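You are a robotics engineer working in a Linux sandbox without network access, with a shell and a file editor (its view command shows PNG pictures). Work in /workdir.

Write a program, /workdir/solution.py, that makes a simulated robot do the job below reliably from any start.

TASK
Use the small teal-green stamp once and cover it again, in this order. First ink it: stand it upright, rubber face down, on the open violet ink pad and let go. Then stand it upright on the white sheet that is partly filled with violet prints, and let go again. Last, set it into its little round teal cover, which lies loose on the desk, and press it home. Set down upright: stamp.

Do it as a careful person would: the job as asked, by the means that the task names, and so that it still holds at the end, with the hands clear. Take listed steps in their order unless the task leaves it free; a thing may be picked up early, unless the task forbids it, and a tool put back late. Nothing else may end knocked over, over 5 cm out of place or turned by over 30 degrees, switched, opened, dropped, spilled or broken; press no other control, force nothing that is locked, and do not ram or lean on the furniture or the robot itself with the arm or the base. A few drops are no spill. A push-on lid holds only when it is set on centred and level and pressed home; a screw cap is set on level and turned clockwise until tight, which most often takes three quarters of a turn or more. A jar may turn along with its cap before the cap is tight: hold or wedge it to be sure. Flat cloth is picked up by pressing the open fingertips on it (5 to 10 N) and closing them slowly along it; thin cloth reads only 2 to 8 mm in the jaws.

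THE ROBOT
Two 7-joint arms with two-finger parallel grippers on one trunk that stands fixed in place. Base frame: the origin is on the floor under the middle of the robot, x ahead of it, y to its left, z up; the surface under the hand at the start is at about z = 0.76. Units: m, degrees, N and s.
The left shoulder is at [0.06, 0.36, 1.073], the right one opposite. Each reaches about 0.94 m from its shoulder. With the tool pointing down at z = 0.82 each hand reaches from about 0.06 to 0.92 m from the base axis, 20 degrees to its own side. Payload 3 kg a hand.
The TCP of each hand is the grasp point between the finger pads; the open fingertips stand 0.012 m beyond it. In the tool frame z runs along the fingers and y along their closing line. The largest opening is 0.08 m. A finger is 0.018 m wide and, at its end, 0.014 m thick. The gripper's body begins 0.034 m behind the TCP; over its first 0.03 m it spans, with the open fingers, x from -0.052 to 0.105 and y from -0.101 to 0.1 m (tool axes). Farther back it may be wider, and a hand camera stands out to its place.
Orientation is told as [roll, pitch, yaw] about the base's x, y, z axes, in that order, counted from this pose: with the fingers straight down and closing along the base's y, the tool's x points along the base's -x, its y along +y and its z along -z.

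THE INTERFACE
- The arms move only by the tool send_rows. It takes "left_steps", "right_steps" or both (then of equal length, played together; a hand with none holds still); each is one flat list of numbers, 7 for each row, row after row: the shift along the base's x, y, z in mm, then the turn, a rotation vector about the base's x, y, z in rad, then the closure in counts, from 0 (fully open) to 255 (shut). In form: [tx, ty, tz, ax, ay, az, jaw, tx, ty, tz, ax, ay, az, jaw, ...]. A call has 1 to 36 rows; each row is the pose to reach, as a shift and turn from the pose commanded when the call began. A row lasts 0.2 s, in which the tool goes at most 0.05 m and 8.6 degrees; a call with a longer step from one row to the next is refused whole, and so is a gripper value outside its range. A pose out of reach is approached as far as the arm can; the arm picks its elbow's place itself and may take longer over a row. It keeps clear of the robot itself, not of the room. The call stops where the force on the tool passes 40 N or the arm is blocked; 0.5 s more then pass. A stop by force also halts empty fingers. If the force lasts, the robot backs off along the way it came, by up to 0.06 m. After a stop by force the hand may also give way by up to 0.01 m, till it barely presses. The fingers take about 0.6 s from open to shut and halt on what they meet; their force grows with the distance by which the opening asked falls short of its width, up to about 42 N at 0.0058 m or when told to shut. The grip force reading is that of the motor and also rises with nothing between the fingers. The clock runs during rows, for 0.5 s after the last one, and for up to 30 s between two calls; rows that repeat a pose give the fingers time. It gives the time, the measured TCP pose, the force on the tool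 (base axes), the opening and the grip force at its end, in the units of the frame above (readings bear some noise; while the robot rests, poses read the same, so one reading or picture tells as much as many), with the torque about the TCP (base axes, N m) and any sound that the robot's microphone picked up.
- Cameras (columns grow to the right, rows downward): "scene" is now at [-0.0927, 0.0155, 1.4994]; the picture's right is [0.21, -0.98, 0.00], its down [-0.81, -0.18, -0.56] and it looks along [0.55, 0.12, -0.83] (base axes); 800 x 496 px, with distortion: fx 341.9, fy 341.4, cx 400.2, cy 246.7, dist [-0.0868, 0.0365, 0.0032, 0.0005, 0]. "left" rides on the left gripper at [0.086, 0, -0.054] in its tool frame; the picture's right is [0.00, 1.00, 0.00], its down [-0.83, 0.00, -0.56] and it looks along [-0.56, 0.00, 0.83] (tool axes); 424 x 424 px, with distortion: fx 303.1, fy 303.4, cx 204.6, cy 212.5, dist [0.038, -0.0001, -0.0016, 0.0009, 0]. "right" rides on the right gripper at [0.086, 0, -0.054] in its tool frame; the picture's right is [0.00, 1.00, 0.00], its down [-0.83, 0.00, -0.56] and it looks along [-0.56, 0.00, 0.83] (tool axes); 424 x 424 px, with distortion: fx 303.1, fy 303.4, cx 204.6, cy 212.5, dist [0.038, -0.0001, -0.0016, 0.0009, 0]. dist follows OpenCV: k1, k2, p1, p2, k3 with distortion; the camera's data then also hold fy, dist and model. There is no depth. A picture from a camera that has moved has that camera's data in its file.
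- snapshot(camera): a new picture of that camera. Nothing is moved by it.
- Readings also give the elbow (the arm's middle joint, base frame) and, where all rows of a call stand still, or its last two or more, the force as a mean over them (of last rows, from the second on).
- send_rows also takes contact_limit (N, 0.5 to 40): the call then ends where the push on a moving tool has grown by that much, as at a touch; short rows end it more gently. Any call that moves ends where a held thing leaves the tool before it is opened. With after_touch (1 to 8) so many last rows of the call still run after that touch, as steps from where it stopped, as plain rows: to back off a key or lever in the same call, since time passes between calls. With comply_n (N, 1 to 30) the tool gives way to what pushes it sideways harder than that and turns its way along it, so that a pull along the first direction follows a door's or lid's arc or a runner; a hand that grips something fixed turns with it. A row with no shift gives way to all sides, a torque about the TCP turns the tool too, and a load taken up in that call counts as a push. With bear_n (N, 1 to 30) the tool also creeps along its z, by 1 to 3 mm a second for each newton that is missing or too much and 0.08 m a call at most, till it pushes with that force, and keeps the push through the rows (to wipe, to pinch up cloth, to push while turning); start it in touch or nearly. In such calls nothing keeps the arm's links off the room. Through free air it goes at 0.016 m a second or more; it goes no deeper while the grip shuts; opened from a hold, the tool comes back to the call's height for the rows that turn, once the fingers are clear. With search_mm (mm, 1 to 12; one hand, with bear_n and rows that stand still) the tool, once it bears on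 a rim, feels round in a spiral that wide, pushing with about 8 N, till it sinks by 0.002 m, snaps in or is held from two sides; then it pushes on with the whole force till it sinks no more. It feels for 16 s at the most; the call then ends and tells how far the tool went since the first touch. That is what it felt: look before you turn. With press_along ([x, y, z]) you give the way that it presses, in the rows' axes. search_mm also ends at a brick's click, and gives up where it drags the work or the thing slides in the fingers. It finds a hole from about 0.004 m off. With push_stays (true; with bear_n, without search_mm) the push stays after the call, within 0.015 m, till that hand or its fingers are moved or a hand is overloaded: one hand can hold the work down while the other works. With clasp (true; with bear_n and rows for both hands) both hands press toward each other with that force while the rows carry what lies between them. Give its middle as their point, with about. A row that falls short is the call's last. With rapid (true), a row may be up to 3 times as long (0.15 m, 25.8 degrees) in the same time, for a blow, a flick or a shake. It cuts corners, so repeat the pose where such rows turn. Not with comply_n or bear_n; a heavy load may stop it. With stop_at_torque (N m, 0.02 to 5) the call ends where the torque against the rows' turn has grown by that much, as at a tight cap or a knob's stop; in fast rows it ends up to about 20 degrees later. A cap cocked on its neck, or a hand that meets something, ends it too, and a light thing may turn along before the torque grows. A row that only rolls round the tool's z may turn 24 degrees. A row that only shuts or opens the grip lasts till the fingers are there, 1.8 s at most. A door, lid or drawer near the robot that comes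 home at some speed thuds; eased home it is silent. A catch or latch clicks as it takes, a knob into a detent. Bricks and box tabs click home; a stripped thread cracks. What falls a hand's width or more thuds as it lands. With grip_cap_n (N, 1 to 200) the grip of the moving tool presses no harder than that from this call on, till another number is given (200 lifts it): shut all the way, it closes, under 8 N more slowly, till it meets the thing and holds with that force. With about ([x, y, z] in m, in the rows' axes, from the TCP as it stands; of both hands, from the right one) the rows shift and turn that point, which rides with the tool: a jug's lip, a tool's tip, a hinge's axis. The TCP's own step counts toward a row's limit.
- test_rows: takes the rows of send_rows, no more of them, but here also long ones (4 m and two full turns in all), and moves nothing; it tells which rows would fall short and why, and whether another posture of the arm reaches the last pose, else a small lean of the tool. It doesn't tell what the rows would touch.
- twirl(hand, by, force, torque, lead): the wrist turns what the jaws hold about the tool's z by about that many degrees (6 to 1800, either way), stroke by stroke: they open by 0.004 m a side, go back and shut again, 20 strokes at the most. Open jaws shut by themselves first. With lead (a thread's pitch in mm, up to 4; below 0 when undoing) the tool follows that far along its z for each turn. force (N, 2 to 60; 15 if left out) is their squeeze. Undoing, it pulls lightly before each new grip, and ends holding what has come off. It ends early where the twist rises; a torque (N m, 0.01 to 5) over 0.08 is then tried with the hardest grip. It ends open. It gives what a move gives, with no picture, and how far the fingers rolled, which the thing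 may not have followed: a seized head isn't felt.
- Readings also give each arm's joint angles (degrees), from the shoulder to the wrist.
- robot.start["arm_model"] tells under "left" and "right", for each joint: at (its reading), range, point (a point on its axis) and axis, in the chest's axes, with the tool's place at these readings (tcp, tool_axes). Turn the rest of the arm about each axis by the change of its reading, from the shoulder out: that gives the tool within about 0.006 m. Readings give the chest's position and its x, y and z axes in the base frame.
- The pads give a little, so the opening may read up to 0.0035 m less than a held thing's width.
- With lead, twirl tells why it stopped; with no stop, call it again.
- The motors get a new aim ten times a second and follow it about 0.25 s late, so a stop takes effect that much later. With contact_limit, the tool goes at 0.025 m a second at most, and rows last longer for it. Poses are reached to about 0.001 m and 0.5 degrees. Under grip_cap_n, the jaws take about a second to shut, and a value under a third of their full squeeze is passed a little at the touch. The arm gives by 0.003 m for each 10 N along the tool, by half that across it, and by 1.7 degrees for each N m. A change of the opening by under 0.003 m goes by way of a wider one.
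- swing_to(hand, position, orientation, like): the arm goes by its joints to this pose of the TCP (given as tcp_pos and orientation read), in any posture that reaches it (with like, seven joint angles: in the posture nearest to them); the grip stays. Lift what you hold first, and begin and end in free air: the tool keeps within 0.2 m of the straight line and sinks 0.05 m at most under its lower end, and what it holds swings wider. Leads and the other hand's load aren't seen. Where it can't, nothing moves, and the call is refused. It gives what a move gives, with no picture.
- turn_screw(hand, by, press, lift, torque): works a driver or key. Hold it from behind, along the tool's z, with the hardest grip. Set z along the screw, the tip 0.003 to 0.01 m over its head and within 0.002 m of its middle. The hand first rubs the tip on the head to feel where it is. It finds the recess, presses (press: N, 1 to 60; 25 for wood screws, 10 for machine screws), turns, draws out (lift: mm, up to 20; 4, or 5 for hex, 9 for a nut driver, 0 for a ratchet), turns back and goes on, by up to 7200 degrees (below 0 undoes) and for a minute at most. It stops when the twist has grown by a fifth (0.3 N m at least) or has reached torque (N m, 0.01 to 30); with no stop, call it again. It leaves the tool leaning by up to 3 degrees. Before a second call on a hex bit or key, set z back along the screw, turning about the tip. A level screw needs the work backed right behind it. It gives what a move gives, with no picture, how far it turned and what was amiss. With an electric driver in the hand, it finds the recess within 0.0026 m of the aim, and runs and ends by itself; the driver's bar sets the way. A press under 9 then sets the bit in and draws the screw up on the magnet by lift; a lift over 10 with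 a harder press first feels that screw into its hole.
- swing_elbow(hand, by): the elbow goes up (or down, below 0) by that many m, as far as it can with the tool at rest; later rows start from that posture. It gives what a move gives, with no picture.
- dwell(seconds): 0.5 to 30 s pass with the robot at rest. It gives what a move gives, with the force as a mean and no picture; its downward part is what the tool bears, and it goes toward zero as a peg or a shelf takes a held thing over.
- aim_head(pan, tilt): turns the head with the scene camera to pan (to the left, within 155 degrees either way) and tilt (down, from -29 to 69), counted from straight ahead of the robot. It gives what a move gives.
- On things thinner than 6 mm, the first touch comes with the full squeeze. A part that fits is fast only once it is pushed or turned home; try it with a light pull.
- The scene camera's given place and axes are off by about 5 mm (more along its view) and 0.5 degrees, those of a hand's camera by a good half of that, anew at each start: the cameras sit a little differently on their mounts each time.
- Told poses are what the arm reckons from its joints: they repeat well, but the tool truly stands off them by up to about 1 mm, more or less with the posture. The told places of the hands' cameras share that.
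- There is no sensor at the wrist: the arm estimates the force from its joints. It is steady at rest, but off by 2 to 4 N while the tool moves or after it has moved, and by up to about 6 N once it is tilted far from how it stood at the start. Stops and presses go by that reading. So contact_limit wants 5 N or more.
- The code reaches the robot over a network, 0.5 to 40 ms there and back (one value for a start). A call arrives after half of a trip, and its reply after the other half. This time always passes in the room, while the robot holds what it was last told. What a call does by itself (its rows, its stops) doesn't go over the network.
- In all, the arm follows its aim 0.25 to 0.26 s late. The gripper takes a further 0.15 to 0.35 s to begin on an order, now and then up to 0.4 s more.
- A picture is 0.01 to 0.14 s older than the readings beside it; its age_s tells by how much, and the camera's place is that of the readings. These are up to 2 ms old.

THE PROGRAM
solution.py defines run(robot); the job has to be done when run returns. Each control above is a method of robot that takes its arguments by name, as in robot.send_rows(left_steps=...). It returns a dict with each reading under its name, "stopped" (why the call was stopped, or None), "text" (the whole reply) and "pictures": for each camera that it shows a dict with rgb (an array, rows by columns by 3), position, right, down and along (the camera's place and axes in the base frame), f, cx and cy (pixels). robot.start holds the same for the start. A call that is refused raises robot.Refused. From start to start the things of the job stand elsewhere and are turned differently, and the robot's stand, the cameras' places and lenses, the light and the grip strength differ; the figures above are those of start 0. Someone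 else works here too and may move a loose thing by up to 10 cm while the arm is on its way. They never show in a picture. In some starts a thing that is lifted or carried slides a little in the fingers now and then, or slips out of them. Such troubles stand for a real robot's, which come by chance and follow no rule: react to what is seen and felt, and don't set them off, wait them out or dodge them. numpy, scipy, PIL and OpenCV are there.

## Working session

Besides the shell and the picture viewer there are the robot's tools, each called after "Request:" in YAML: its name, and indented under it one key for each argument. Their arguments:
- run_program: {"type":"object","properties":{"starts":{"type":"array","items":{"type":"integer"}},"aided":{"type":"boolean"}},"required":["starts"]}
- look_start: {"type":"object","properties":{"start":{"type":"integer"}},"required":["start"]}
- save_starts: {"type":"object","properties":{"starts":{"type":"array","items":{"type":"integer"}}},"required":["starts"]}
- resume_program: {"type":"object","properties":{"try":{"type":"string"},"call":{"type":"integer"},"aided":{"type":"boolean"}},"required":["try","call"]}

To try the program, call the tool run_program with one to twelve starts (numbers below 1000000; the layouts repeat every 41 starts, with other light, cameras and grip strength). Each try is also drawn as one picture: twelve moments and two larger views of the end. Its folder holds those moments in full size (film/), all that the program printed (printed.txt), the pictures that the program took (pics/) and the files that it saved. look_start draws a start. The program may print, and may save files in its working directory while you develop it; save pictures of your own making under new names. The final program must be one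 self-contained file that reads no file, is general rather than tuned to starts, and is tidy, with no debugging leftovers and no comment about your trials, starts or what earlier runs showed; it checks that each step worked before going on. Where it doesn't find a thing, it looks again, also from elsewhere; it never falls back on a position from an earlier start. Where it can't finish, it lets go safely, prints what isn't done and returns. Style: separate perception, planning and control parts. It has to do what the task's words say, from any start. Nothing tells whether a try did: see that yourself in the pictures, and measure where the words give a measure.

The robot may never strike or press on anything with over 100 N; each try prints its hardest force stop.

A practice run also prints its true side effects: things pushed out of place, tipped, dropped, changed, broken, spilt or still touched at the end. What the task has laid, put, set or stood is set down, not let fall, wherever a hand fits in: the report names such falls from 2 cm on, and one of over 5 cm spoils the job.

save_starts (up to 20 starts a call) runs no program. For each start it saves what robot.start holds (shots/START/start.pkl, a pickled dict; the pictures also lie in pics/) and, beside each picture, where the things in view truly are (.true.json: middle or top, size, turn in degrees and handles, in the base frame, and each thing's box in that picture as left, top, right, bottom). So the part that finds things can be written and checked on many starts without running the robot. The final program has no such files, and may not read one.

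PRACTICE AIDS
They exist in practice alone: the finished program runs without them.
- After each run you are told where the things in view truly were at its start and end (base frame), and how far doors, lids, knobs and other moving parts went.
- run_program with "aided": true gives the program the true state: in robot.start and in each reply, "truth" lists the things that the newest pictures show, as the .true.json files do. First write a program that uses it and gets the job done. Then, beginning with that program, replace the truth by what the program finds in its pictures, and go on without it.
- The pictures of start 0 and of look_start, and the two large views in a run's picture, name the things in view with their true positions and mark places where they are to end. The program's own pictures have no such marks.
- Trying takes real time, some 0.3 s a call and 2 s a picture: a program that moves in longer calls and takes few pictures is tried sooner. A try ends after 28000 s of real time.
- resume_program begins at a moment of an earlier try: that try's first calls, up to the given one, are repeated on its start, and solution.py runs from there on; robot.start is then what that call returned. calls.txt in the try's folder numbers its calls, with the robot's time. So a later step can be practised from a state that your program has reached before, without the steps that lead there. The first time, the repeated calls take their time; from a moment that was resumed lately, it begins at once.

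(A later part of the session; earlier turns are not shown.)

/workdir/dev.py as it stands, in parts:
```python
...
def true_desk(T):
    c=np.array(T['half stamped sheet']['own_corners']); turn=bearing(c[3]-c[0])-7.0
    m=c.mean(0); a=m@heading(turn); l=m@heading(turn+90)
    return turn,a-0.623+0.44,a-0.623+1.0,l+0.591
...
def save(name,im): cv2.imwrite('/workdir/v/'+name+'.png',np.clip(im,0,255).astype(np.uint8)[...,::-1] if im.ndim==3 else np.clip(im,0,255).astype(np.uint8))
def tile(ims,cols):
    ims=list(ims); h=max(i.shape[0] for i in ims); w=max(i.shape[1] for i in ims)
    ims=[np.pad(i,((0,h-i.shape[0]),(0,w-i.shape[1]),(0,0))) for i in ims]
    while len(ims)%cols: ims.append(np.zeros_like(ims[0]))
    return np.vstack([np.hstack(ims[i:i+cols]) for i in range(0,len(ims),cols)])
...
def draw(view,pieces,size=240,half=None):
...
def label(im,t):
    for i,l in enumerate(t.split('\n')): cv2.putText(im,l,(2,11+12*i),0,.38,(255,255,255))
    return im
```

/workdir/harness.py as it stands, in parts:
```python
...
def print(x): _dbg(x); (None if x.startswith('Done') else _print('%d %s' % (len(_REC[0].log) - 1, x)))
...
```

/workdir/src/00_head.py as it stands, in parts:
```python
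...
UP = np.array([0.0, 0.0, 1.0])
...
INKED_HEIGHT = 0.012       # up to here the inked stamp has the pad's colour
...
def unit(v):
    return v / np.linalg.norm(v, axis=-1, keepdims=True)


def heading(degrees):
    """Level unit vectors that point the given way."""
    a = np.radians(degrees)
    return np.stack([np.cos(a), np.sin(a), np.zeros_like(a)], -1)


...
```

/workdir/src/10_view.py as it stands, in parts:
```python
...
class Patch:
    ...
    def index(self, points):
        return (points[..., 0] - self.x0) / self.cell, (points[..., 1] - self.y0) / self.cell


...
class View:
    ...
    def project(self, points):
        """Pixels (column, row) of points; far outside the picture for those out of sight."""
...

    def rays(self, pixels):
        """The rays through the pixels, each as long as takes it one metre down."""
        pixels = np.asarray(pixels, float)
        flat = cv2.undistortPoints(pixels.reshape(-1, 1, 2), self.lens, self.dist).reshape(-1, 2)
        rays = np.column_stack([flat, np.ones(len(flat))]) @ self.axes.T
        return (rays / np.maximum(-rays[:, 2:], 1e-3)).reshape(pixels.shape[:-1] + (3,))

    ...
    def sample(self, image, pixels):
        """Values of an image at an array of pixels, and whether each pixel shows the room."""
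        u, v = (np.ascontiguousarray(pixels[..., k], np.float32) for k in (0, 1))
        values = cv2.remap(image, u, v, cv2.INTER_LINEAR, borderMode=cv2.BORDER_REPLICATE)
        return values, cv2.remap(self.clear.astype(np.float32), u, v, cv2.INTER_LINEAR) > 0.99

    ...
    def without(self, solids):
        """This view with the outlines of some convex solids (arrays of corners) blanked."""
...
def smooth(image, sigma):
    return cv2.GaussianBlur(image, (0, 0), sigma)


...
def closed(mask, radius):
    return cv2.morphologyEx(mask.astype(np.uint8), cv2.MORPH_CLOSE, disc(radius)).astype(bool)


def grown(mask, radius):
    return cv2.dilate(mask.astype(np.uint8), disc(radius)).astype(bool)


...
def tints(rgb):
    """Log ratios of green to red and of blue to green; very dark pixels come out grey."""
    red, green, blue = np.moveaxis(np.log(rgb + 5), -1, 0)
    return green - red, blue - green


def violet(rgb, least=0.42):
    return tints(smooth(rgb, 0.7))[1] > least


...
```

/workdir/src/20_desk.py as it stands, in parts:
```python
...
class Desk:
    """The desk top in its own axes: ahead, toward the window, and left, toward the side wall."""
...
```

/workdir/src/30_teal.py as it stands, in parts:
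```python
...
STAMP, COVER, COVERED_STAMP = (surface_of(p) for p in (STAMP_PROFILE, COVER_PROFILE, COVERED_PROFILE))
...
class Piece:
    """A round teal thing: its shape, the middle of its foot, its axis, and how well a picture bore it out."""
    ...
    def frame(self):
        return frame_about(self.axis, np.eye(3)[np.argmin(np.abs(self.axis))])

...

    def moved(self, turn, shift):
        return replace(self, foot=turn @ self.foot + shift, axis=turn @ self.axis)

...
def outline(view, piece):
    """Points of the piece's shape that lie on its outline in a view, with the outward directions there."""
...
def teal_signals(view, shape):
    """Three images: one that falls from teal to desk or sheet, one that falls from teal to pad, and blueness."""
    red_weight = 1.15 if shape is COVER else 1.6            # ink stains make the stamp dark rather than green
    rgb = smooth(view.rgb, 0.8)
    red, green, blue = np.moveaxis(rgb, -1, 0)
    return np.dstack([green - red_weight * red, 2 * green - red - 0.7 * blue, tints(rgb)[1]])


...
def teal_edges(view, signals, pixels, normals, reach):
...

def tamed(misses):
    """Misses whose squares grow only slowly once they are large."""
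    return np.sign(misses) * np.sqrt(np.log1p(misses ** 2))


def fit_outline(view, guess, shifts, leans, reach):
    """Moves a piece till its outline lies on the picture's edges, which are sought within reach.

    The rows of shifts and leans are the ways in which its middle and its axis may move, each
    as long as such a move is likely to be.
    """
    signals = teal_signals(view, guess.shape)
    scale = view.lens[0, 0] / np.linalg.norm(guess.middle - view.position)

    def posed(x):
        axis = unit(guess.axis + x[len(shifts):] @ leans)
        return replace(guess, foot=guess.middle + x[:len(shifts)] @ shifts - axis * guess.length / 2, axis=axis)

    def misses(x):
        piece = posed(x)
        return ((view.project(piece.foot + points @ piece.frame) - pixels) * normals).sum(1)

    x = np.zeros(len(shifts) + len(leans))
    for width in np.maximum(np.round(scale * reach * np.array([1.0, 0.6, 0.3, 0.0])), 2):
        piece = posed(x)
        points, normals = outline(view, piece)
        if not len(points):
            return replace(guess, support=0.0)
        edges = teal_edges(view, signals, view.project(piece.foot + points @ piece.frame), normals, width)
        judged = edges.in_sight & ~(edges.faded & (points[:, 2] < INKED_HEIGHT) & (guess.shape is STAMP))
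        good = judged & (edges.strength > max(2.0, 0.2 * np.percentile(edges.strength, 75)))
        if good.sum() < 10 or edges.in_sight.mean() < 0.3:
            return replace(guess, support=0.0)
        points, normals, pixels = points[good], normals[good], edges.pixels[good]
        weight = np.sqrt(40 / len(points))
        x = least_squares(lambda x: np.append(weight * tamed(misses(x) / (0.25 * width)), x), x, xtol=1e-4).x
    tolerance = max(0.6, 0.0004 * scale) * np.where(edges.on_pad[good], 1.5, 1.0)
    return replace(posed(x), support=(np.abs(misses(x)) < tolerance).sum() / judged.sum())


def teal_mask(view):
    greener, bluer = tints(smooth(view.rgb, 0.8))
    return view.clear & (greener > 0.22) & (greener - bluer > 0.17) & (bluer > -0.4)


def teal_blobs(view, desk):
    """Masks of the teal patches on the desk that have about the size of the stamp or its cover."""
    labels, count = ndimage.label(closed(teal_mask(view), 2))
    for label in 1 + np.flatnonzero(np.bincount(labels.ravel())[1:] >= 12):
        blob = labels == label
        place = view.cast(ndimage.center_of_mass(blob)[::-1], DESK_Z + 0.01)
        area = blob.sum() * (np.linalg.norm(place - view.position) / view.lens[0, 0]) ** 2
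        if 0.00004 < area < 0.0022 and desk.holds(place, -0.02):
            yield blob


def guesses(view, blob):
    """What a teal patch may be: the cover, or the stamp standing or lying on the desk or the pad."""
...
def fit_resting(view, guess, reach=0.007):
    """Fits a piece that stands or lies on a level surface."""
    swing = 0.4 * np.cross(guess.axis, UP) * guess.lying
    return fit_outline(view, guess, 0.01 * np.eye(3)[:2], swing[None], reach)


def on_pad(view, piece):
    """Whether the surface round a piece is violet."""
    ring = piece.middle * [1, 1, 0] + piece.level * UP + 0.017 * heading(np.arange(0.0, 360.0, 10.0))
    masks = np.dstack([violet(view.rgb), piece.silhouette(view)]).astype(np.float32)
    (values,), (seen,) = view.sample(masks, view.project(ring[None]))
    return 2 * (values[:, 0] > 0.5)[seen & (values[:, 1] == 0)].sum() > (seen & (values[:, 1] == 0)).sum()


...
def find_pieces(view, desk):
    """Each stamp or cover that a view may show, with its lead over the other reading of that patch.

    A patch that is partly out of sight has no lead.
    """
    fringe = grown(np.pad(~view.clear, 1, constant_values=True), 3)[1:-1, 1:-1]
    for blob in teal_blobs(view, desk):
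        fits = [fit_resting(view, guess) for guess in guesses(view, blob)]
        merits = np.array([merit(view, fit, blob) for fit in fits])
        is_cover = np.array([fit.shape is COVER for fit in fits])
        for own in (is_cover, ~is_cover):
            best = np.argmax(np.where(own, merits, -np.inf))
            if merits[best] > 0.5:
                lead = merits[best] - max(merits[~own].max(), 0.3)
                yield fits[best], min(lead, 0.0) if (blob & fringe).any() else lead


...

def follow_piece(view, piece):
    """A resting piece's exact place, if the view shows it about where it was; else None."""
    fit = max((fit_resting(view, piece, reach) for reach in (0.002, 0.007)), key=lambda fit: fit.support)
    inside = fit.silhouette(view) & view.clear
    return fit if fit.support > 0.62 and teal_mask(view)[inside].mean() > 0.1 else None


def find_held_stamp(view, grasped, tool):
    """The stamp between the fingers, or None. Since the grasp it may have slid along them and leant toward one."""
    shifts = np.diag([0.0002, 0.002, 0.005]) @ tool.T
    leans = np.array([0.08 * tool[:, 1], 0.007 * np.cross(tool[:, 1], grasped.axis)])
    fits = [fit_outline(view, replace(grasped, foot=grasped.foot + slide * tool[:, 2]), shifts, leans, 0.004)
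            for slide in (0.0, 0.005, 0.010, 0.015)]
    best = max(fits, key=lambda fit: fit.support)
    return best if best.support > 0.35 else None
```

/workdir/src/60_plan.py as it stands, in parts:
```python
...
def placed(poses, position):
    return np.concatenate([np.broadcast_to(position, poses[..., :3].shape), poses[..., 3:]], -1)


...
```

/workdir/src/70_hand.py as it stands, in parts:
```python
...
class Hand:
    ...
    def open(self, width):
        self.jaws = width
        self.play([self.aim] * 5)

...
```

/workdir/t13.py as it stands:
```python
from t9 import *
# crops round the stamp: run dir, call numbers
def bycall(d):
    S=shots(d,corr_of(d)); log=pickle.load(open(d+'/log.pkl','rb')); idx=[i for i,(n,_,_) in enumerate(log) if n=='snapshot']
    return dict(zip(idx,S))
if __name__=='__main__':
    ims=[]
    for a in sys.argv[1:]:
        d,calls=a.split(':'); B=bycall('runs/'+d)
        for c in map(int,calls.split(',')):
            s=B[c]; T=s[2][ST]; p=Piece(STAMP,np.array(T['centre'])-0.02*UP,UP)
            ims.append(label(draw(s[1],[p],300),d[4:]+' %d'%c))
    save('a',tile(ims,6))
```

View /workdir/v/a.png

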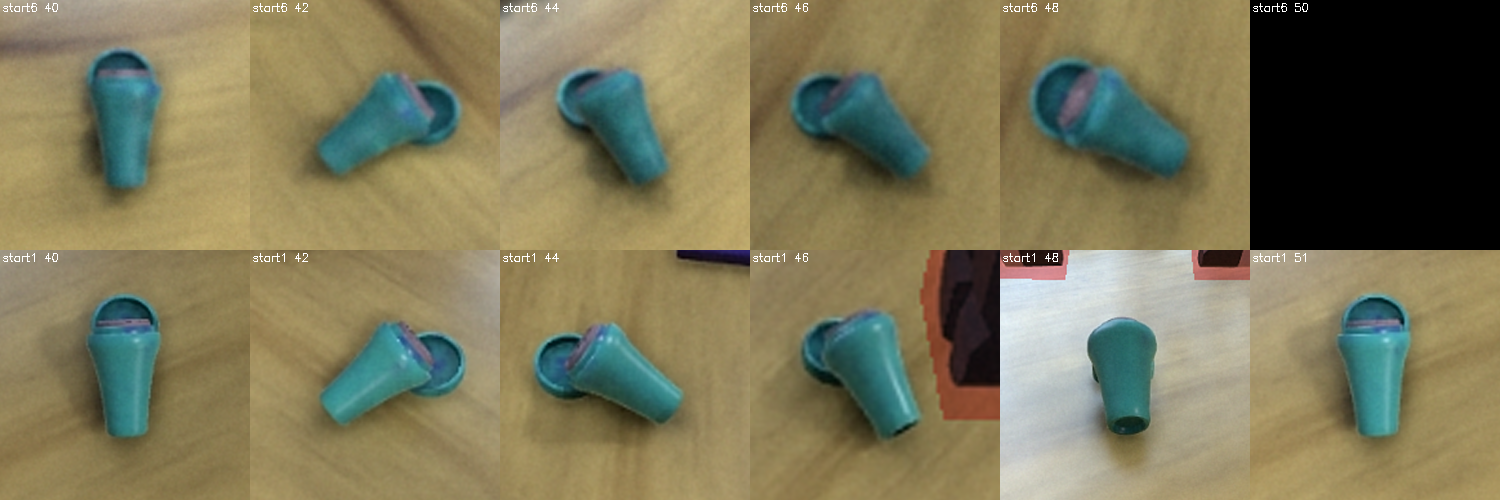

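```bash
cd /workdir && python3 - <<'E'
def sub(f,a,b):
    s=open(f).read(); assert s.count(a)==1,(f,a,s.count(a)); open(f,'w').write(s.replace(a,b))
f='src/30_teal.py'
s=open(f).read()
a=s.index('def tamed('); b=s.index('def teal_mask(')
s=s[:a]+'''class Match:
    """A piece's outline in one view, paired with the edges that lie within reach of it."""

    def __init__(self, view, signals, piece, reach):
        scale = view.lens[0, 0] / np.linalg.norm(piece.middle - view.position)
        self.view, self.width, self.usable = view, max(round(scale * reach), 2), False
        points, normals = outline(view, piece)
        if len(points):
            edges = teal_edges(view, signals, view.project(piece.foot + points @ piece.frame), normals, self.width)
            judged = edges.in_sight & ~(edges.faded & (points[:, 2] < INKED_HEIGHT) & (piece.shape is STAMP))
            good = judged & (edges.strength > max(2.0, 0.2 * np.percentile(edges.strength, 75)))
            self.points, self.normals, self.pixels = points[good], normals[good], edges.pixels[good]
            self.tolerance = max(0.6, 0.0004 * scale) * np.where(edges.on_pad[good], 1.5, 1.0)
            self.judged, self.usable = judged.sum(), good.sum() >= 10 and edges.in_sight.mean() >= 0.3

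    def misses(self, piece):
        return ((self.view.project(piece.foot + self.points @ piece.frame) - self.pixels) * self.normals).sum(1)

    def costs(self, piece):
        """The misses, scaled so that their squares grow only slowly once they are large."""
        misses = self.misses(piece) / (0.25 * self.width)
        return np.sign(misses) * np.sqrt(np.log1p(misses ** 2) * 40 / len(misses))

    def support(self, piece):
        return (np.abs(self.misses(piece)) < self.tolerance).sum() / self.judged


def fit_outline(views, guess, shifts, leans, reach):
    """Moves a piece till its outline lies on the edges in all the views.

    The rows of shifts and leans are the ways in which its middle and its axis may move, each
    as long as such a move is likely to be.
    """
    def posed(x):
        axis = unit(guess.axis + x[len(shifts):] @ leans)
        return replace(guess, foot=guess.middle + x[:len(shifts)] @ shifts - axis * guess.length / 2, axis=axis)

    def costs(x):
        piece = posed(x)
        return np.concatenate([*(match.costs(piece) for match in matches), x])

    signals = [teal_signals(view, guess.shape) for view in views]
    x = np.zeros(len(shifts) + len(leans))
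    for share in (1.0, 0.6, 0.3, 0.0):
        matches = [Match(view, signal, posed(x), share * reach) for view, signal in zip(views, signals)]
        if not all(match.usable for match in matches):
            return replace(guess, support=0.0)
        x = least_squares(costs, x, xtol=1e-4).x
    return replace(posed(x), support=np.mean([match.support(posed(x)) for match in matches]))


'''+s[b:]
open(f,'w').write(s)
sub(f,'''    swing = 0.4 * np.cross(guess.axis, UP) * guess.lying
    return fit_outline(view, guess, 0.01 * np.eye(3)[:2], swing[None], reach)
''','''    return fit_outline([view], guess, 0.01 * np.eye(3)[:2], 0.4 * np.cross([guess.axis], UP), reach)
''')
sub(f,'fits = [fit_outline(view, replace(grasped','fits = [fit_outline([view], replace(grasped')
sub(f,'''def follow_piece(view, piece):''','''def shows(view, point):
    return view.sample(view.rgb, view.project(point[None, None]))[1].all()


def find_fallen_stamp(views, desk):
    """The stamp in whatever pose the last view and one or two before it agree on, or None."""
    fits = []
    for blob in teal_blobs(views[-1], desk):
        for guess in guesses(views[-1], blob):
            witnesses = [view for view in views if shows(view, guess.middle)][-3:]
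            if guess.shape is STAMP and len(witnesses) > 1:
                fit = fit_resting(views[-1], guess)
                for reach in (0.008, 0.003):
                    fit = fit_outline(witnesses, fit, 0.01 * np.eye(3), 0.3 * fit.frame[:2], reach)
                fits.append(fit)
    best = max(fits, key=lambda fit: fit.support, default=None)
    return best if best and best.support > 0.6 else None


def follow_piece(view, piece):''')
E
cat > t18.py <<'E'
from t13 import *
import time
ims=[]
for a in sys.argv[1:]:
    d,calls=a.split(':'); B=bycall('runs/'+d); calls=list(map(int,calls.split(',')))
    T=B[calls[-1]][2]; desk=Desk(*true_desk(T)); cover=Piece(COVER,np.array([*T[CO]['centre'][:2],.76]),UP)
    views=[B[c][1].without([cover.surface]) for c in calls]; t=time.process_time()
    p=find_fallen_stamp(views,desk)
    if p is None: print(a,None); continue
    print(a,'sup %.2f tilt %.1f/%s level %.1f'%(p.support,p.tilt,T[ST]['tilt'],1000*(p.level-.76)),'err',(1000*(p.foot+0.02*p.axis-T[ST]['centre'])).round(1),'%.1fs'%(time.process_time()-t))
    ims+=[label(draw(v,[p],200),d[4:]) for v in views]
if ims: save('a',tile(ims,8))
E
python3 t18.py 023_start6:40,42 023_start6:42,44 023_start6:40,42,44 023_start6:44,46 023_start1:40,42 023_start1:42,44 023_start1:40,42,44 023_start1:44,46 023_start1:46,48 021_start3:34,36 022_start9:49,52 022_start7:56,58 022_start7:58,60
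```

```text
023_start6:40,42 None
023_start6:42,44 None
023_start6:40,42,44 None
023_start6:44,46 sup 0.65 tilt 102.3/112 level -0.6 err [-0.5 -1.  -3.8] 1.6s
023_start1:40,42 None
023_start1:42,44 sup 0.73 tilt 109.5/112 level 0.2 err [-0.8  0.4 -1. ] 2.4s
023_start1:40,42,44 sup 0.81 tilt 109.3/112 level 0.3 err [-0.7  0.3 -1. ] 3.4s
023_start1:44,46 sup 0.81 tilt 109.6/112 level -0.7 err [-0.7 -0.4 -1.8] 1.9s
023_start1:46,48 sup 0.88 tilt 109.4/112 level 1.4 err [-1.   0.7  0.2] 2.5s
021_start3:34,36 sup 0.68 tilt 101.2/101 level 0.1 err [-0.9  1.  -0.4] 1.9s
022_start9:49,52 sup 0.90 tilt 102.1/101 level -0.8 err [ 0.4  0.3 -1.1] 2.0s
022_start7:56,58 sup 0.85 tilt 0.1/0 level -0.3 err [-0.3 -0.8 -0.3] 1.3s
022_start7:58,60 sup 0.87 tilt 0.2/0 level -0.7 err [ 0.1 -0.8 -0.7] 2.3s
```

```bash
cd /workdir && cat > t19.py <<'E'
from t13 import *
ims=[]
for a in sys.argv[1:]:
    d,calls=a.split(':'); B=bycall('runs/'+d); calls=list(map(int,calls.split(',')))
    T=B[calls[-1]][2]; desk=Desk(*true_desk(T)); cover=Piece(COVER,np.array([*T[CO]['centre'][:2],.76]),UP)
    views=[B[c][1].without([cover.surface]) for c in calls]; fits=[]
    for blob in teal_blobs(views[-1], desk):
        for guess in guesses(views[-1], blob):
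            if guess.shape is STAMP:
                fit = fit_resting(views[-1], guess); o='%s %d: %.2f'%(a,guess.tilt,fit.support)
                for reach in (0.008, 0.003):
                    fit = fit_outline(views, fit, 0.01 * np.eye(3), 0.3 * fit.frame[:2], reach); o+=' | %.2f t%d'%(fit.support,fit.tilt)
                fits.append(fit); print(o,(1000*(fit.foot+0.02*fit.axis-T[ST]['centre'])).round(1))
    p=max(fits,key=lambda f:f.support)
    for v in views:
        im=draw(v,[p],360); m=Match(v,teal_signals(v,STAMP),p,0); c=v.project(p.middle); k=360/(2*int(0.034*303/np.linalg.norm(p.middle-v.position)))
        for u in 180-k*(m.pixels-c): cv2.circle(im,(int(round(u[0])),int(round(u[1]))),1,(255,0,0),-1)
        ims.append(label(im,d[4:]+' %.2f'%m.support(p)))
save('a',tile(ims,4))
E
python3 t19.py 023_start6:40,42 023_start6:42,44 023_start1:40,42 021_start3:34,36
```

```text
023_start6:40,42 0: 0.15 | 0.25 t0 | 0.23 t0 [-7.3  4.5  6. ]
023_start6:40,42 100: 0.12 | 0.14 t100 | 0.31 t91 [-1.7  2.6 -4.5]
023_start6:40,42 100: 0.36 | 0.39 t80 | 0.35 t77 [-0.9 -0.3 -0. ]
023_start6:40,42 0: 0.21 | 0.28 t4 | 0.37 t9 [-6.6  2.7  9. ]
023_start6:42,44 0: 0.38 | 0.20 t2 | 0.19 t2 [-5.7  5.4  6.4]
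023_start6:42,44 100: 0.78 | 0.51 t101 | 0.51 t101 [-0.7  0.1 -1.6]
023_start6:42,44 100: 0.57 | 0.48 t72 | 0.45 t71 [-0.1  0.2 -0.7]
023_start6:42,44 0: 0.39 | 0.19 t0 | 0.19 t0 [-8.2  7.4 12.4]
023_start1:40,42 0: 0.26 | 0.30 t5 | 0.15 t2 [-6.4  5.6  5.4]
023_start1:40,42 100: 0.23 | 0.26 t99 | 0.28 t99 [-0.8  2.8 -4.1]
023_start1:40,42 100: 0.23 | 0.16 t100 | 0.16 t100 [ 2.3  3.2 -4. ]
023_start1:40,42 0: 0.26 | 0.37 t32 | 0.44 t29 [-2.   1.4  1.1]
021_start3:34,36 0: 0.30 | 0.10 t5 | 0.10 t5 [-4.5  5.4  5.4]
021_start3:34,36 100: 0.88 | 0.68 t101 | 0.68 t101 [-0.9  1.  -0.4]
021_start3:34,36 100: 0.35 | 0.31 t101 | 0.30 t102 [ 10.5 -18.4  -0.6]
021_start3:34,36 0: 0.23 | 0.00 t0 | 0.00 t0 [-13.6  19.   21. ]
```

View /workdir/v/a.png

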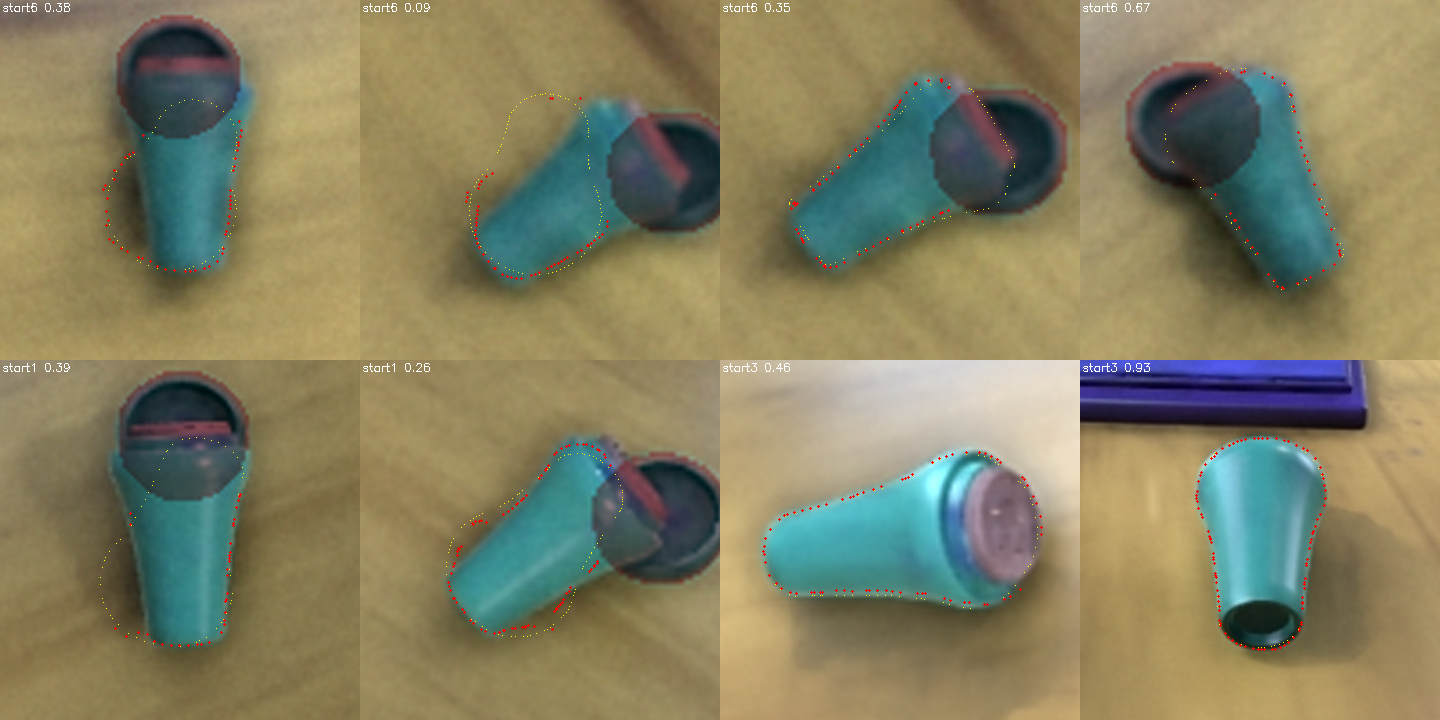

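```bash
cd /workdir && python3 - <<'E'
def sub(f,a,b):
    s=open(f).read(); assert s.count(a)==1,(f,a,s.count(a)); open(f,'w').write(s.replace(a,b))
f='src/30_teal.py'
s=open(f).read()
a=s.index('class Match:'); b=s.index('def teal_mask(')
s=s[:a]+'''def tamed(misses):
    """Misses whose squares grow only slowly once they are large."""
    return np.sign(misses) * np.sqrt(np.log1p(misses ** 2))


def fit_outline(view, guess, shifts, leans, reach):
    """Moves a piece till its outline lies on the picture's edges, which are sought within reach.

    The rows of shifts and leans are the ways in which its middle and its axis may move, each
    as long as such a move is likely to be.
    """
    def posed(x):
        return guess.placed(guess.middle + x[:len(shifts)] @ shifts, guess.axis + x[len(shifts):] @ leans)

    def misses(x):
        piece = posed(x)
        return ((view.project(piece.foot + points @ piece.frame) - pixels) * normals).sum(1)

    signals, scale = teal_signals(view, guess.shape), view.scale(guess.middle)
    x = np.zeros(len(shifts) + len(leans))
    for width in np.maximum(np.round(scale * reach * np.array([1.0, 0.6, 0.3, 0.0])), 2):
        piece = posed(x)
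        points, normals = outline(view, piece)
        if not len(points):
            return replace(guess, support=0.0)
        edges = teal_edges(view, signals, view.project(piece.foot + points @ piece.frame), normals, width)
        judged = edges.in_sight & ~(edges.faded & (points[:, 2] < INKED_HEIGHT) & (guess.shape is STAMP))
        good = judged & (edges.strength > max(2.0, 0.2 * np.percentile(edges.strength, 75)))
        if good.sum() < 10 or edges.in_sight.mean() < 0.3:
            return replace(guess, support=0.0)
        points, normals, pixels = points[good], normals[good], edges.pixels[good]
        weight = np.sqrt(40 / len(points))
        x = least_squares(lambda x: np.append(weight * tamed(misses(x) / (0.25 * width)), x), x, xtol=1e-4).x
    tolerance = max(0.6, 0.0004 * scale) * np.where(edges.on_pad[good], 1.5, 1.0)
    return replace(posed(x), support=(np.abs(misses(x)) < tolerance).sum() / judged.sum())


'''+s[b:]
a=s.index('def shows('); b=s.index('def follow_piece(')
s=s[:a]+s[b:]
open(f,'w').write(s)
sub(f,'fit_outline([view], guess, 0.01','fit_outline(view, guess, 0.01')
sub(f,'fit_outline([view], replace','fit_outline(view, replace')
sub(f,'''    def moved(self, turn, shift):''','''    def placed(self, middle, axis):
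        return replace(self, foot=middle - unit(axis) * self.length / 2, axis=unit(axis))

    def moved(self, turn, shift):''')
sub(f,'area = blob.sum() * (np.linalg.norm(place - view.position) / view.lens[0, 0]) ** 2','area = blob.sum() / view.scale(place) ** 2')
sub(f,'''def teal_blobs(view, desk):
    """Masks of the teal patches on the desk that have about the size of the stamp or its cover."""''','''def teal_blobs(view, desk):
    """Masks and places of the teal patches on the desk that have about the size of the stamp or its cover."""''')
sub(f,'            yield blob\n','            yield blob, place\n')
sub(f,'    for blob in teal_blobs(view, desk):','    for blob, _ in teal_blobs(view, desk):')
sub('src/10_view.py','''    def rays(self, pixels):''','''    def scale(self, point):
        """Pixels to the metre at a point."""
        return self.lens[0, 0] / np.linalg.norm(point - self.position)

    def shows(self, point):
        return self.sample(self.rgb, self.project(point[None, None]))[1].all()

    def rays(self, pixels):''')
E
cat > src/35_fallen.py <<'E'
# ----------------------------------------------------------------------------
# Perception: the stamp after a fall, when it may stand, lean or lie anyhow
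# ----------------------------------------------------------------------------
CLEAN_SKIN = STAMP[STAMP[:, 0, 2] > INKED_HEIGHT][::-4, ::8].reshape(-1, 3)
CORE_BALLS = STAMP[(STAMP[:, 0, 2] > 0.006) & (STAMP[:, 0, 2] < 0.036)][::2, 0, ::-2]      # (height, radius)


class TealRegion:
    """The teal that one view shows round a place."""

    def __init__(self, view, place):
        mask = closed(teal_mask(view), 2)
        self.view = view
        self.distance = ndimage.distance_transform_edt(~mask & view.clear) / view.scale(place)
        pixels = np.argwhere(mask & grown(~mask, 1))[:, ::-1]
        pixels = pixels[np.linalg.norm(pixels - view.project(place), axis=1) < 0.04 * view.scale(place)]
        self.rays = unit(view.rays(pixels[np.linspace(0, len(pixels) - 1, 60).astype(int)])) if len(pixels) else None

    def misses(self, stamp):
        """How far the stamp stands out of the teal, and the teal out of the stamp."""
        pixels = self.view.project(stamp.foot + CLEAN_SKIN @ stamp.frame)
        bare = ndimage.map_coordinates(self.distance, pixels.T[::-1], order=1, mode="nearest")
        centres = stamp.foot + CORE_BALLS[:, :1] * stamp.axis - self.view.position
        spilt = (np.linalg.norm(np.cross(self.rays[:, None], centres), axis=-1) - CORE_BALLS[:, 1]).min(1)
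        return np.append(bare, np.maximum(spilt, 0))


def fit_regions(regions, guess, may_lean):
    """The stamp near a guess that best explains the teal regions, with its mean miss."""
    def posed(x):
        return guess.placed(guess.middle + 0.01 * x[:3], guess.axis + may_lean * x[3:] @ guess.frame[:2])

    def misses(x):
        stamp = posed(x)
        return 1000 * np.concatenate([region.misses(stamp) for region in regions])

    fit = least_squares(misses, np.zeros(5), loss="soft_l1", diff_step=None, xtol=3e-3, max_nfev=30)
    return posed(fit.x), np.sqrt(np.mean(fit.fun ** 2)) / 1000


def find_fallen_stamp(views, desk, verbose=False):
    """The stamp as the last view and two before it agree on it, or None."""
    fits = []
    for _, place in teal_blobs(views[-1], desk):
        regions = [TealRegion(view, place) for view in views if view.shows(place)]
        regions = [region for region in regions if region.rays is not None][-3:]
        if len(regions) > 1:
            upright = Piece(STAMP, place, UP).placed(place, UP)
            fits.append(fit_regions(regions, upright, False))
            for axis in (UP, *heading(np.arange(0.0, 360.0, 60.0))):
                stamp, miss = fit_regions(regions, upright.placed(place, axis), True)
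                fits.append((stamp, miss))
    if verbose: print('   ', ' '.join('%d:%.2f' % (s.tilt, 1000 * m) for s, m in fits))
    stamp, miss = min(fits, key=lambda fit: fit[1], default=(None, np.inf))
    return stamp and replace(stamp, support=1000 * miss)
E
sed -i 's/p=find_fallen_stamp(views,desk)/p=find_fallen_stamp(views,desk,True)/' t18.py
python3 t18.py 023_start6:40,42 023_start6:42,44 023_start6:40,42,44 023_start6:44,46 023_start1:40,42 023_start1:42,44 023_start1:40,42,44 023_start1:44,46 023_start1:46,48 021_start3:34,36 022_start9:49,52 022_start7:56,58 022_start7:58,60
```

```text
    0:2.14 40:0.54 40:0.54 40:0.54 111:0.12 111:0.12 111:0.12 40:0.54
023_start6:40,42 sup 0.12 tilt 111.0/112 level -0.0 err [-0.7  0.4 -0.8] 0.2s
    0:1.99 31:0.43 31:0.43 32:0.42 111:0.14 111:0.14 111:0.14 32:0.42
023_start6:42,44 sup 0.14 tilt 111.6/112 level -0.1 err [-0.6  0.4 -0.7] 0.2s
    0:1.92 37:0.51 37:0.51 79:0.81 111:0.13 111:0.13 111:0.13 37:0.51
023_start6:40,42,44 sup 0.13 tilt 111.7/112 level -0.0 err [-0.5  0.3 -0.6] 0.3s
    0:1.59 62:0.30 62:0.30 73:0.85 101:0.13 98:0.13 103:0.12 95:0.32
023_start6:44,46 sup 0.12 tilt 103.8/112 level 3.3 err [-0.3  0.6  0.5] 0.3s
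    0:2.41 38:0.91 58:1.05 60:1.04 109:0.10 109:0.10 109:0.10 71:1.06
023_start1:40,42 sup 0.10 tilt 109.7/112 level 0.3 err [-0.4  0.3 -0.8] 0.2s
    0:2.42 35:0.45 35:0.45 35:0.45 111:0.13 111:0.13 161:2.46 35:0.45
023_start1:42,44 sup 0.13 tilt 111.3/112 level 0.0 err [-0.2  0.2 -0.7] 0.2s
    0:2.40 38:0.83 37:0.83 38:0.83 111:0.12 111:0.12 39:0.83 39:0.82
023_start1:40,42,44 sup 0.12 tilt 111.0/112 level 0.0 err [-0.3  0.3 -0.8] 0.4s
    0:1.77 52:0.38 46:0.38 95:0.18 110:0.14 109:0.13 110:0.14 63:0.39
023_start1:44,46 sup 0.13 tilt 109.5/112 level 1.2 err [0.2 0.2 0. ] 0.3s
    0:1.08 18:0.69 16:0.68 17:0.68 116:0.12 116:0.12 116:0.12 19:0.69 0:0.87 22:0.79 107:1.14 95:0.92 112:0.08 109:0.08 29:0.81 108:1.07
023_start1:46,48 sup 0.08 tilt 109.5/112 level 1.4 err [0.2 0.3 0.2] 0.5s
    0:2.06 23:1.21 50:1.96 147:1.48 102:0.17 102:0.17 86:1.82 86:1.82
021_start3:34,36 sup 0.17 tilt 102.2/101 level 0.4 err [-1.2  1.1  0.2] 0.2s
    0:1.51 23:0.93 125:0.34 64:1.85 50:1.59 56:1.56 108:0.37 101:0.36
022_start9:49,52 sup 0.34 tilt 125.1/101 level -1.9 err [-0.2 -2.1  3.6] 0.2s
    0:0.31 1:0.28 1:0.28 179:0.90 137:1.03 137:1.03 174:0.86 1:0.28
022_start7:56,58 sup 0.28 tilt 1.9/0 level -0.1 err [-0.7 -0.9  0.2] 0.3s
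    0:0.32 5:0.26 4:0.26 4:0.26 179:1.04 90:1.44 90:1.44 171:1.12
022_start7:58,60 sup 0.26 tilt 4.6/0 level -0.6 err [-0.7 -1.4  0. ] 0.3s
```

```bash
cd /workdir && cat > t20.py <<'E'
from t13 import *
ims=[]
for a in sys.argv[1:]:
    d,calls=a.split(':'); B=bycall('runs/'+d)
    for c in map(int,calls.split(',')):
        v,T=B[c][1],B[c][2]; p=Piece(STAMP[:1]*0+STAMP[-1:,:1],np.array(T[ST]['centre'])-0.02*UP,UP)
        m=closed(teal_mask(v),2); rgb=v.rgb.copy(); rgb[m&grown(~m,1)]=(255,255,0)
        ims+=[label(draw(v,[p],200),d[4:]+' %d'%c),draw(replace(v,rgb=rgb),[p],200)]
save('a',tile(ims,8))
E
grep -h "find stamp" runs/022_start{2,5,8}/debug.txt | awk '{print $1}' | tr '\n' ' '; python3 t20.py 022_start9:49,52,63 022_start7:56,58,60 022_start2:49,77 022_start5:49 022_start8:66 022_start9:37 022_start10:38
```

```text
21 23 26 37 39 42 49 51 54 65 67 70 77 79 82 90 92 95 109 21 23 26 37 39 42 49 51 54 65 67 70 84 21 23 26 38 40 43 54 56 59 66 68 71 85 Traceback (most recent call last):
  File "/workdir/t20.py", line 6, in <module>
    v,T=B[c][1],B[c][2]; p=Piece(STAMP[:1]*0+STAMP[-1:,:1],np.array(T[ST]['centre'])-0.02*UP,UP)
        ~^^^
KeyError: 38
```

View /workdir/v/a.png

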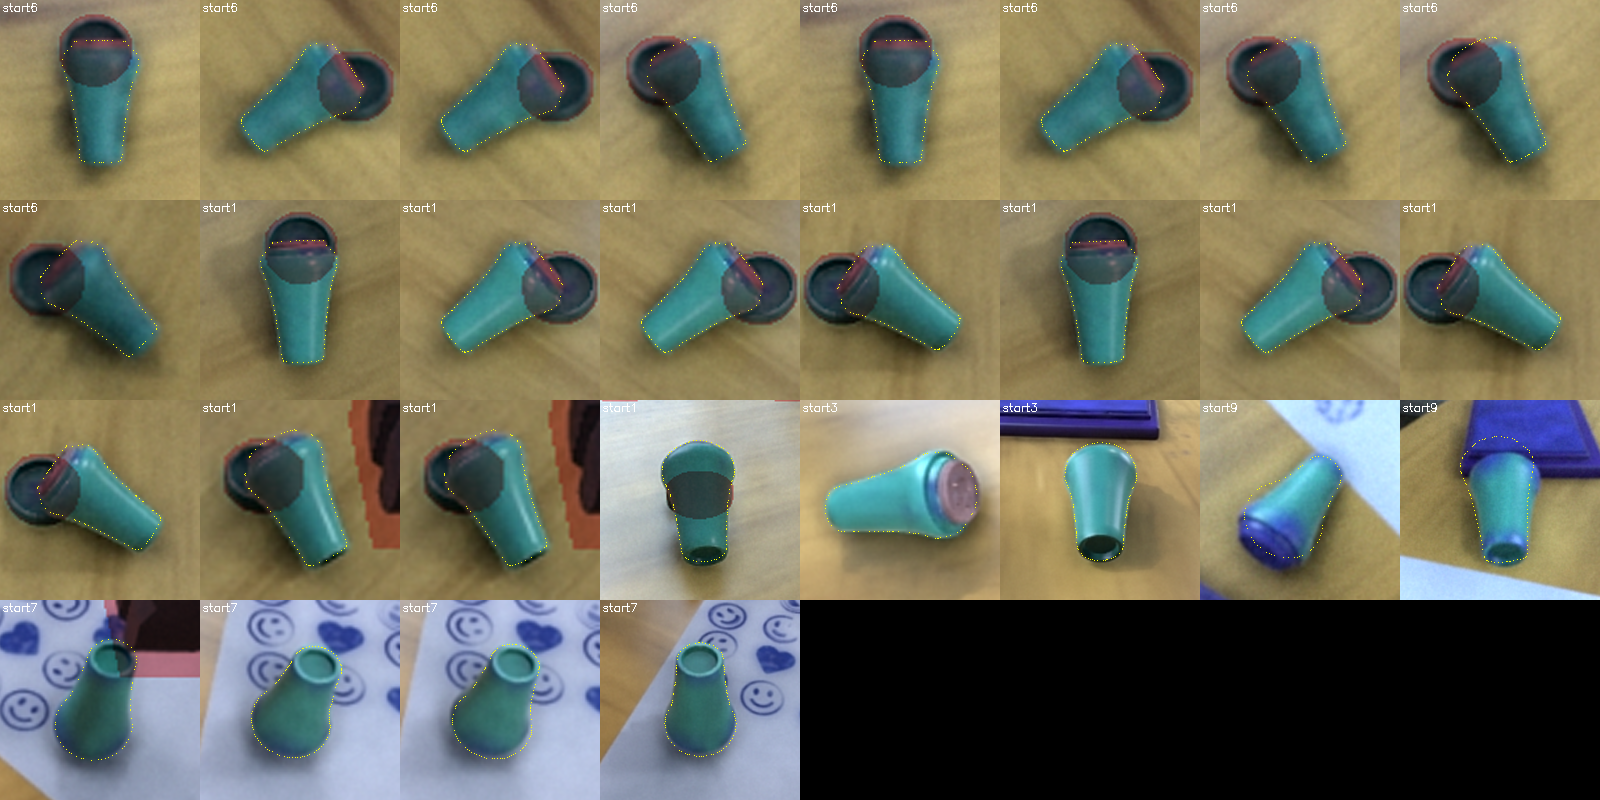

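```bash
cd /workdir && python3 - <<'E'
def sub(f,a,b):
    s=open(f).read(); assert s.count(a)==1,(f,a,s.count(a)); open(f,'w').write(s.replace(a,b))
f='src/35_fallen.py'
sub(f,'CLEAN_SKIN = STAMP[STAMP[:, 0, 2] > INKED_HEIGHT][::-4, ::8].reshape(-1, 3)','SKIN = STAMP[STAMP[:, 0, 2] > 0.004][::-4, ::8].reshape(-1, 3)')
sub(f,'''        self.distance = ndimage.distance_transform_edt(~mask & view.clear) / view.scale(place)
''','''        stained = mask | violet(view.rgb) | (tints(smooth(view.rgb, 0.8))[0] > 0.22)
        self.distances = [ndimage.distance_transform_edt(~m & view.clear) / view.scale(place) for m in (mask, stained)]
''')
sub(f,'''        pixels = self.view.project(stamp.foot + CLEAN_SKIN @ stamp.frame)
        bare = ndimage.map_coordinates(self.distance, pixels.T[::-1], order=1, mode="nearest")
''','''        pixels = self.view.project(stamp.foot + SKIN @ stamp.frame).T[::-1]
        off_teal, off_stains = (ndimage.map_coordinates(d, pixels, order=1, mode="nearest") for d in self.distances)
        bare = off_stains + 0.2 * off_teal * (SKIN[:, 2] > INKED_HEIGHT)
''')
E
python3 t18.py 023_start6:40,42 023_start6:42,44 023_start1:40,42 023_start1:42,44  021_start3:34,36 022_start9:49,52 022_start7:56,58 022_start7:58,60 022_start2:49,51 022_start2:77,79 022_start2:90,92 022_start5:49,51 022_start8:66,68 022_start9:39,42 022_start2:39,42 022_start8:40,43 022_start5:39,42 022_start8:56,59
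```

```text
    0:2.26 36:0.92 36:0.92 90:1.22 110:0.13 110:0.13 111:0.13 39:0.92
023_start6:40,42 sup 0.13 tilt 111.0/112 level -0.0 err [-0.5  0.3 -0.8] 0.2s
    0:2.18 29:0.94 31:0.92 83:1.27 111:0.14 111:0.14 111:0.14 31:0.92
023_start6:42,44 sup 0.14 tilt 111.3/112 level -0.1 err [-0.5  0.4 -0.8] 0.2s
    0:2.44 31:1.13 37:1.12 92:1.46 109:0.11 109:0.11 109:0.11 67:1.33
023_start1:40,42 sup 0.11 tilt 109.3/112 level 0.4 err [-0.3  0.3 -0.9] 0.2s
    0:2.59 34:0.97 35:0.97 35:0.97 111:0.14 111:0.14 35:1.03 35:0.97
023_start1:42,44 sup 0.14 tilt 111.0/112 level 0.1 err [-0.1  0.2 -0.7] 0.3s
    0:2.19 23:1.44 40:1.87 178:1.27 101:0.61 101:0.61 44:1.95 41:1.79
021_start3:34,36 sup 0.61 tilt 101.6/101 level 0.6 err [-1.2  1.2  0.2] 0.3s
    0:1.56 22:0.87 101:0.16 54:1.10 54:1.10 55:1.11 101:0.16 101:0.16
022_start9:49,52 sup 0.16 tilt 101.7/101 level -0.7 err [ 0.3  0.1 -1. ] 0.2s
    0:0.31 1:0.26 1:0.26 118:2.13 81:1.57 84:1.58 173:1.15 1:0.26
022_start7:56,58 sup 0.26 tilt 2.0/0 level -1.0 err [-0.  -1.2 -0.7] 0.3s
    0:0.34 4:0.26 4:0.26 4:0.26 174:1.21 80:1.76 80:1.76 4:0.26
022_start7:58,60 sup 0.26 tilt 4.9/0 level -1.1 err [-0.3 -1.3 -0.5] 0.3s
    0:0.40 3:0.33 2:0.35 162:0.81 66:1.87 63:1.87 173:0.78 173:0.78
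022_start2:49,51 sup 0.33 tilt 3.2/0 level -0.7 err [ 1.  -1.4 -0.2] 0.3s
    0:0.44 2:0.40 2:0.40 167:1.03 58:1.40 58:1.40 166:1.05 132:1.29
022_start2:77,79 sup 0.40 tilt 2.1/0 level -2.2 err [ 0.5 -1.6 -1.9] 0.3s
    0:3.11 3:3.04 5:2.97 7:2.94 4:3.03 119:2.26 133:2.25 164:2.64
022_start2:90,92 sup 2.25 tilt 133.4/0 level 2.7 err [2.2 0.8 0.8] 0.3s
    0:0.66 1:0.61 173:1.15 174:1.15 69:1.90 69:1.90 177:1.15 1:0.61
022_start5:49,51 sup 0.61 tilt 1.1/0 level -1.3 err [-0.4  0.3 -1.2] 0.3s
    0:0.09 2:0.06 106:1.59 157:1.14 166:0.77 89:1.33 117:1.45 112:1.43
022_start8:66,68 sup 0.06 tilt 2.3/0 level 0.4 err [ 0.2 -0.1  0.7] 0.3s
    0:0.18 11:0.13 11:0.13 162:0.62 114:0.74 157:0.63 165:0.69 43:0.18
022_start9:39,42 sup 0.13 tilt 11.1/0 level 9.9 err [-1.   0.  -0.8] 0.3s
    0:0.19 40:0.17 42:0.17 152:0.74 82:0.62 84:0.62 84:0.62 63:0.20 0:0.23 23:0.24 167:0.50 138:0.45 134:0.33 133:0.33 133:0.33 158:0.35
022_start2:39,42 sup 0.17 tilt 40.8/0 level 11.5 err [-4.8 -0.1  0.3] 0.6s
    0:0.15 7:0.13 49:0.18 49:0.18 50:0.18 88:0.85 90:0.86 90:0.86
022_start8:40,43 sup 0.13 tilt 7.9/0 level 11.4 err [-0.6 -1.5  0.4] 0.3s
    0:0.18 10:0.16 163:1.11 11:0.16 11:0.16 158:0.58 89:0.86 106:0.83
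022_start5:39,42 sup 0.16 tilt 10.0/0 level 10.8 err [ 0.1 -2.1  0. ] 0.3s
    0:0.12 12:0.05 94:0.47 11:0.05 94:0.47 99:0.85 111:0.84 179:0.81
022_start8:56,59 sup 0.05 tilt 12.8/0 level -1.5 err [-0.5 -0.3 -0.1] 0.3s
```

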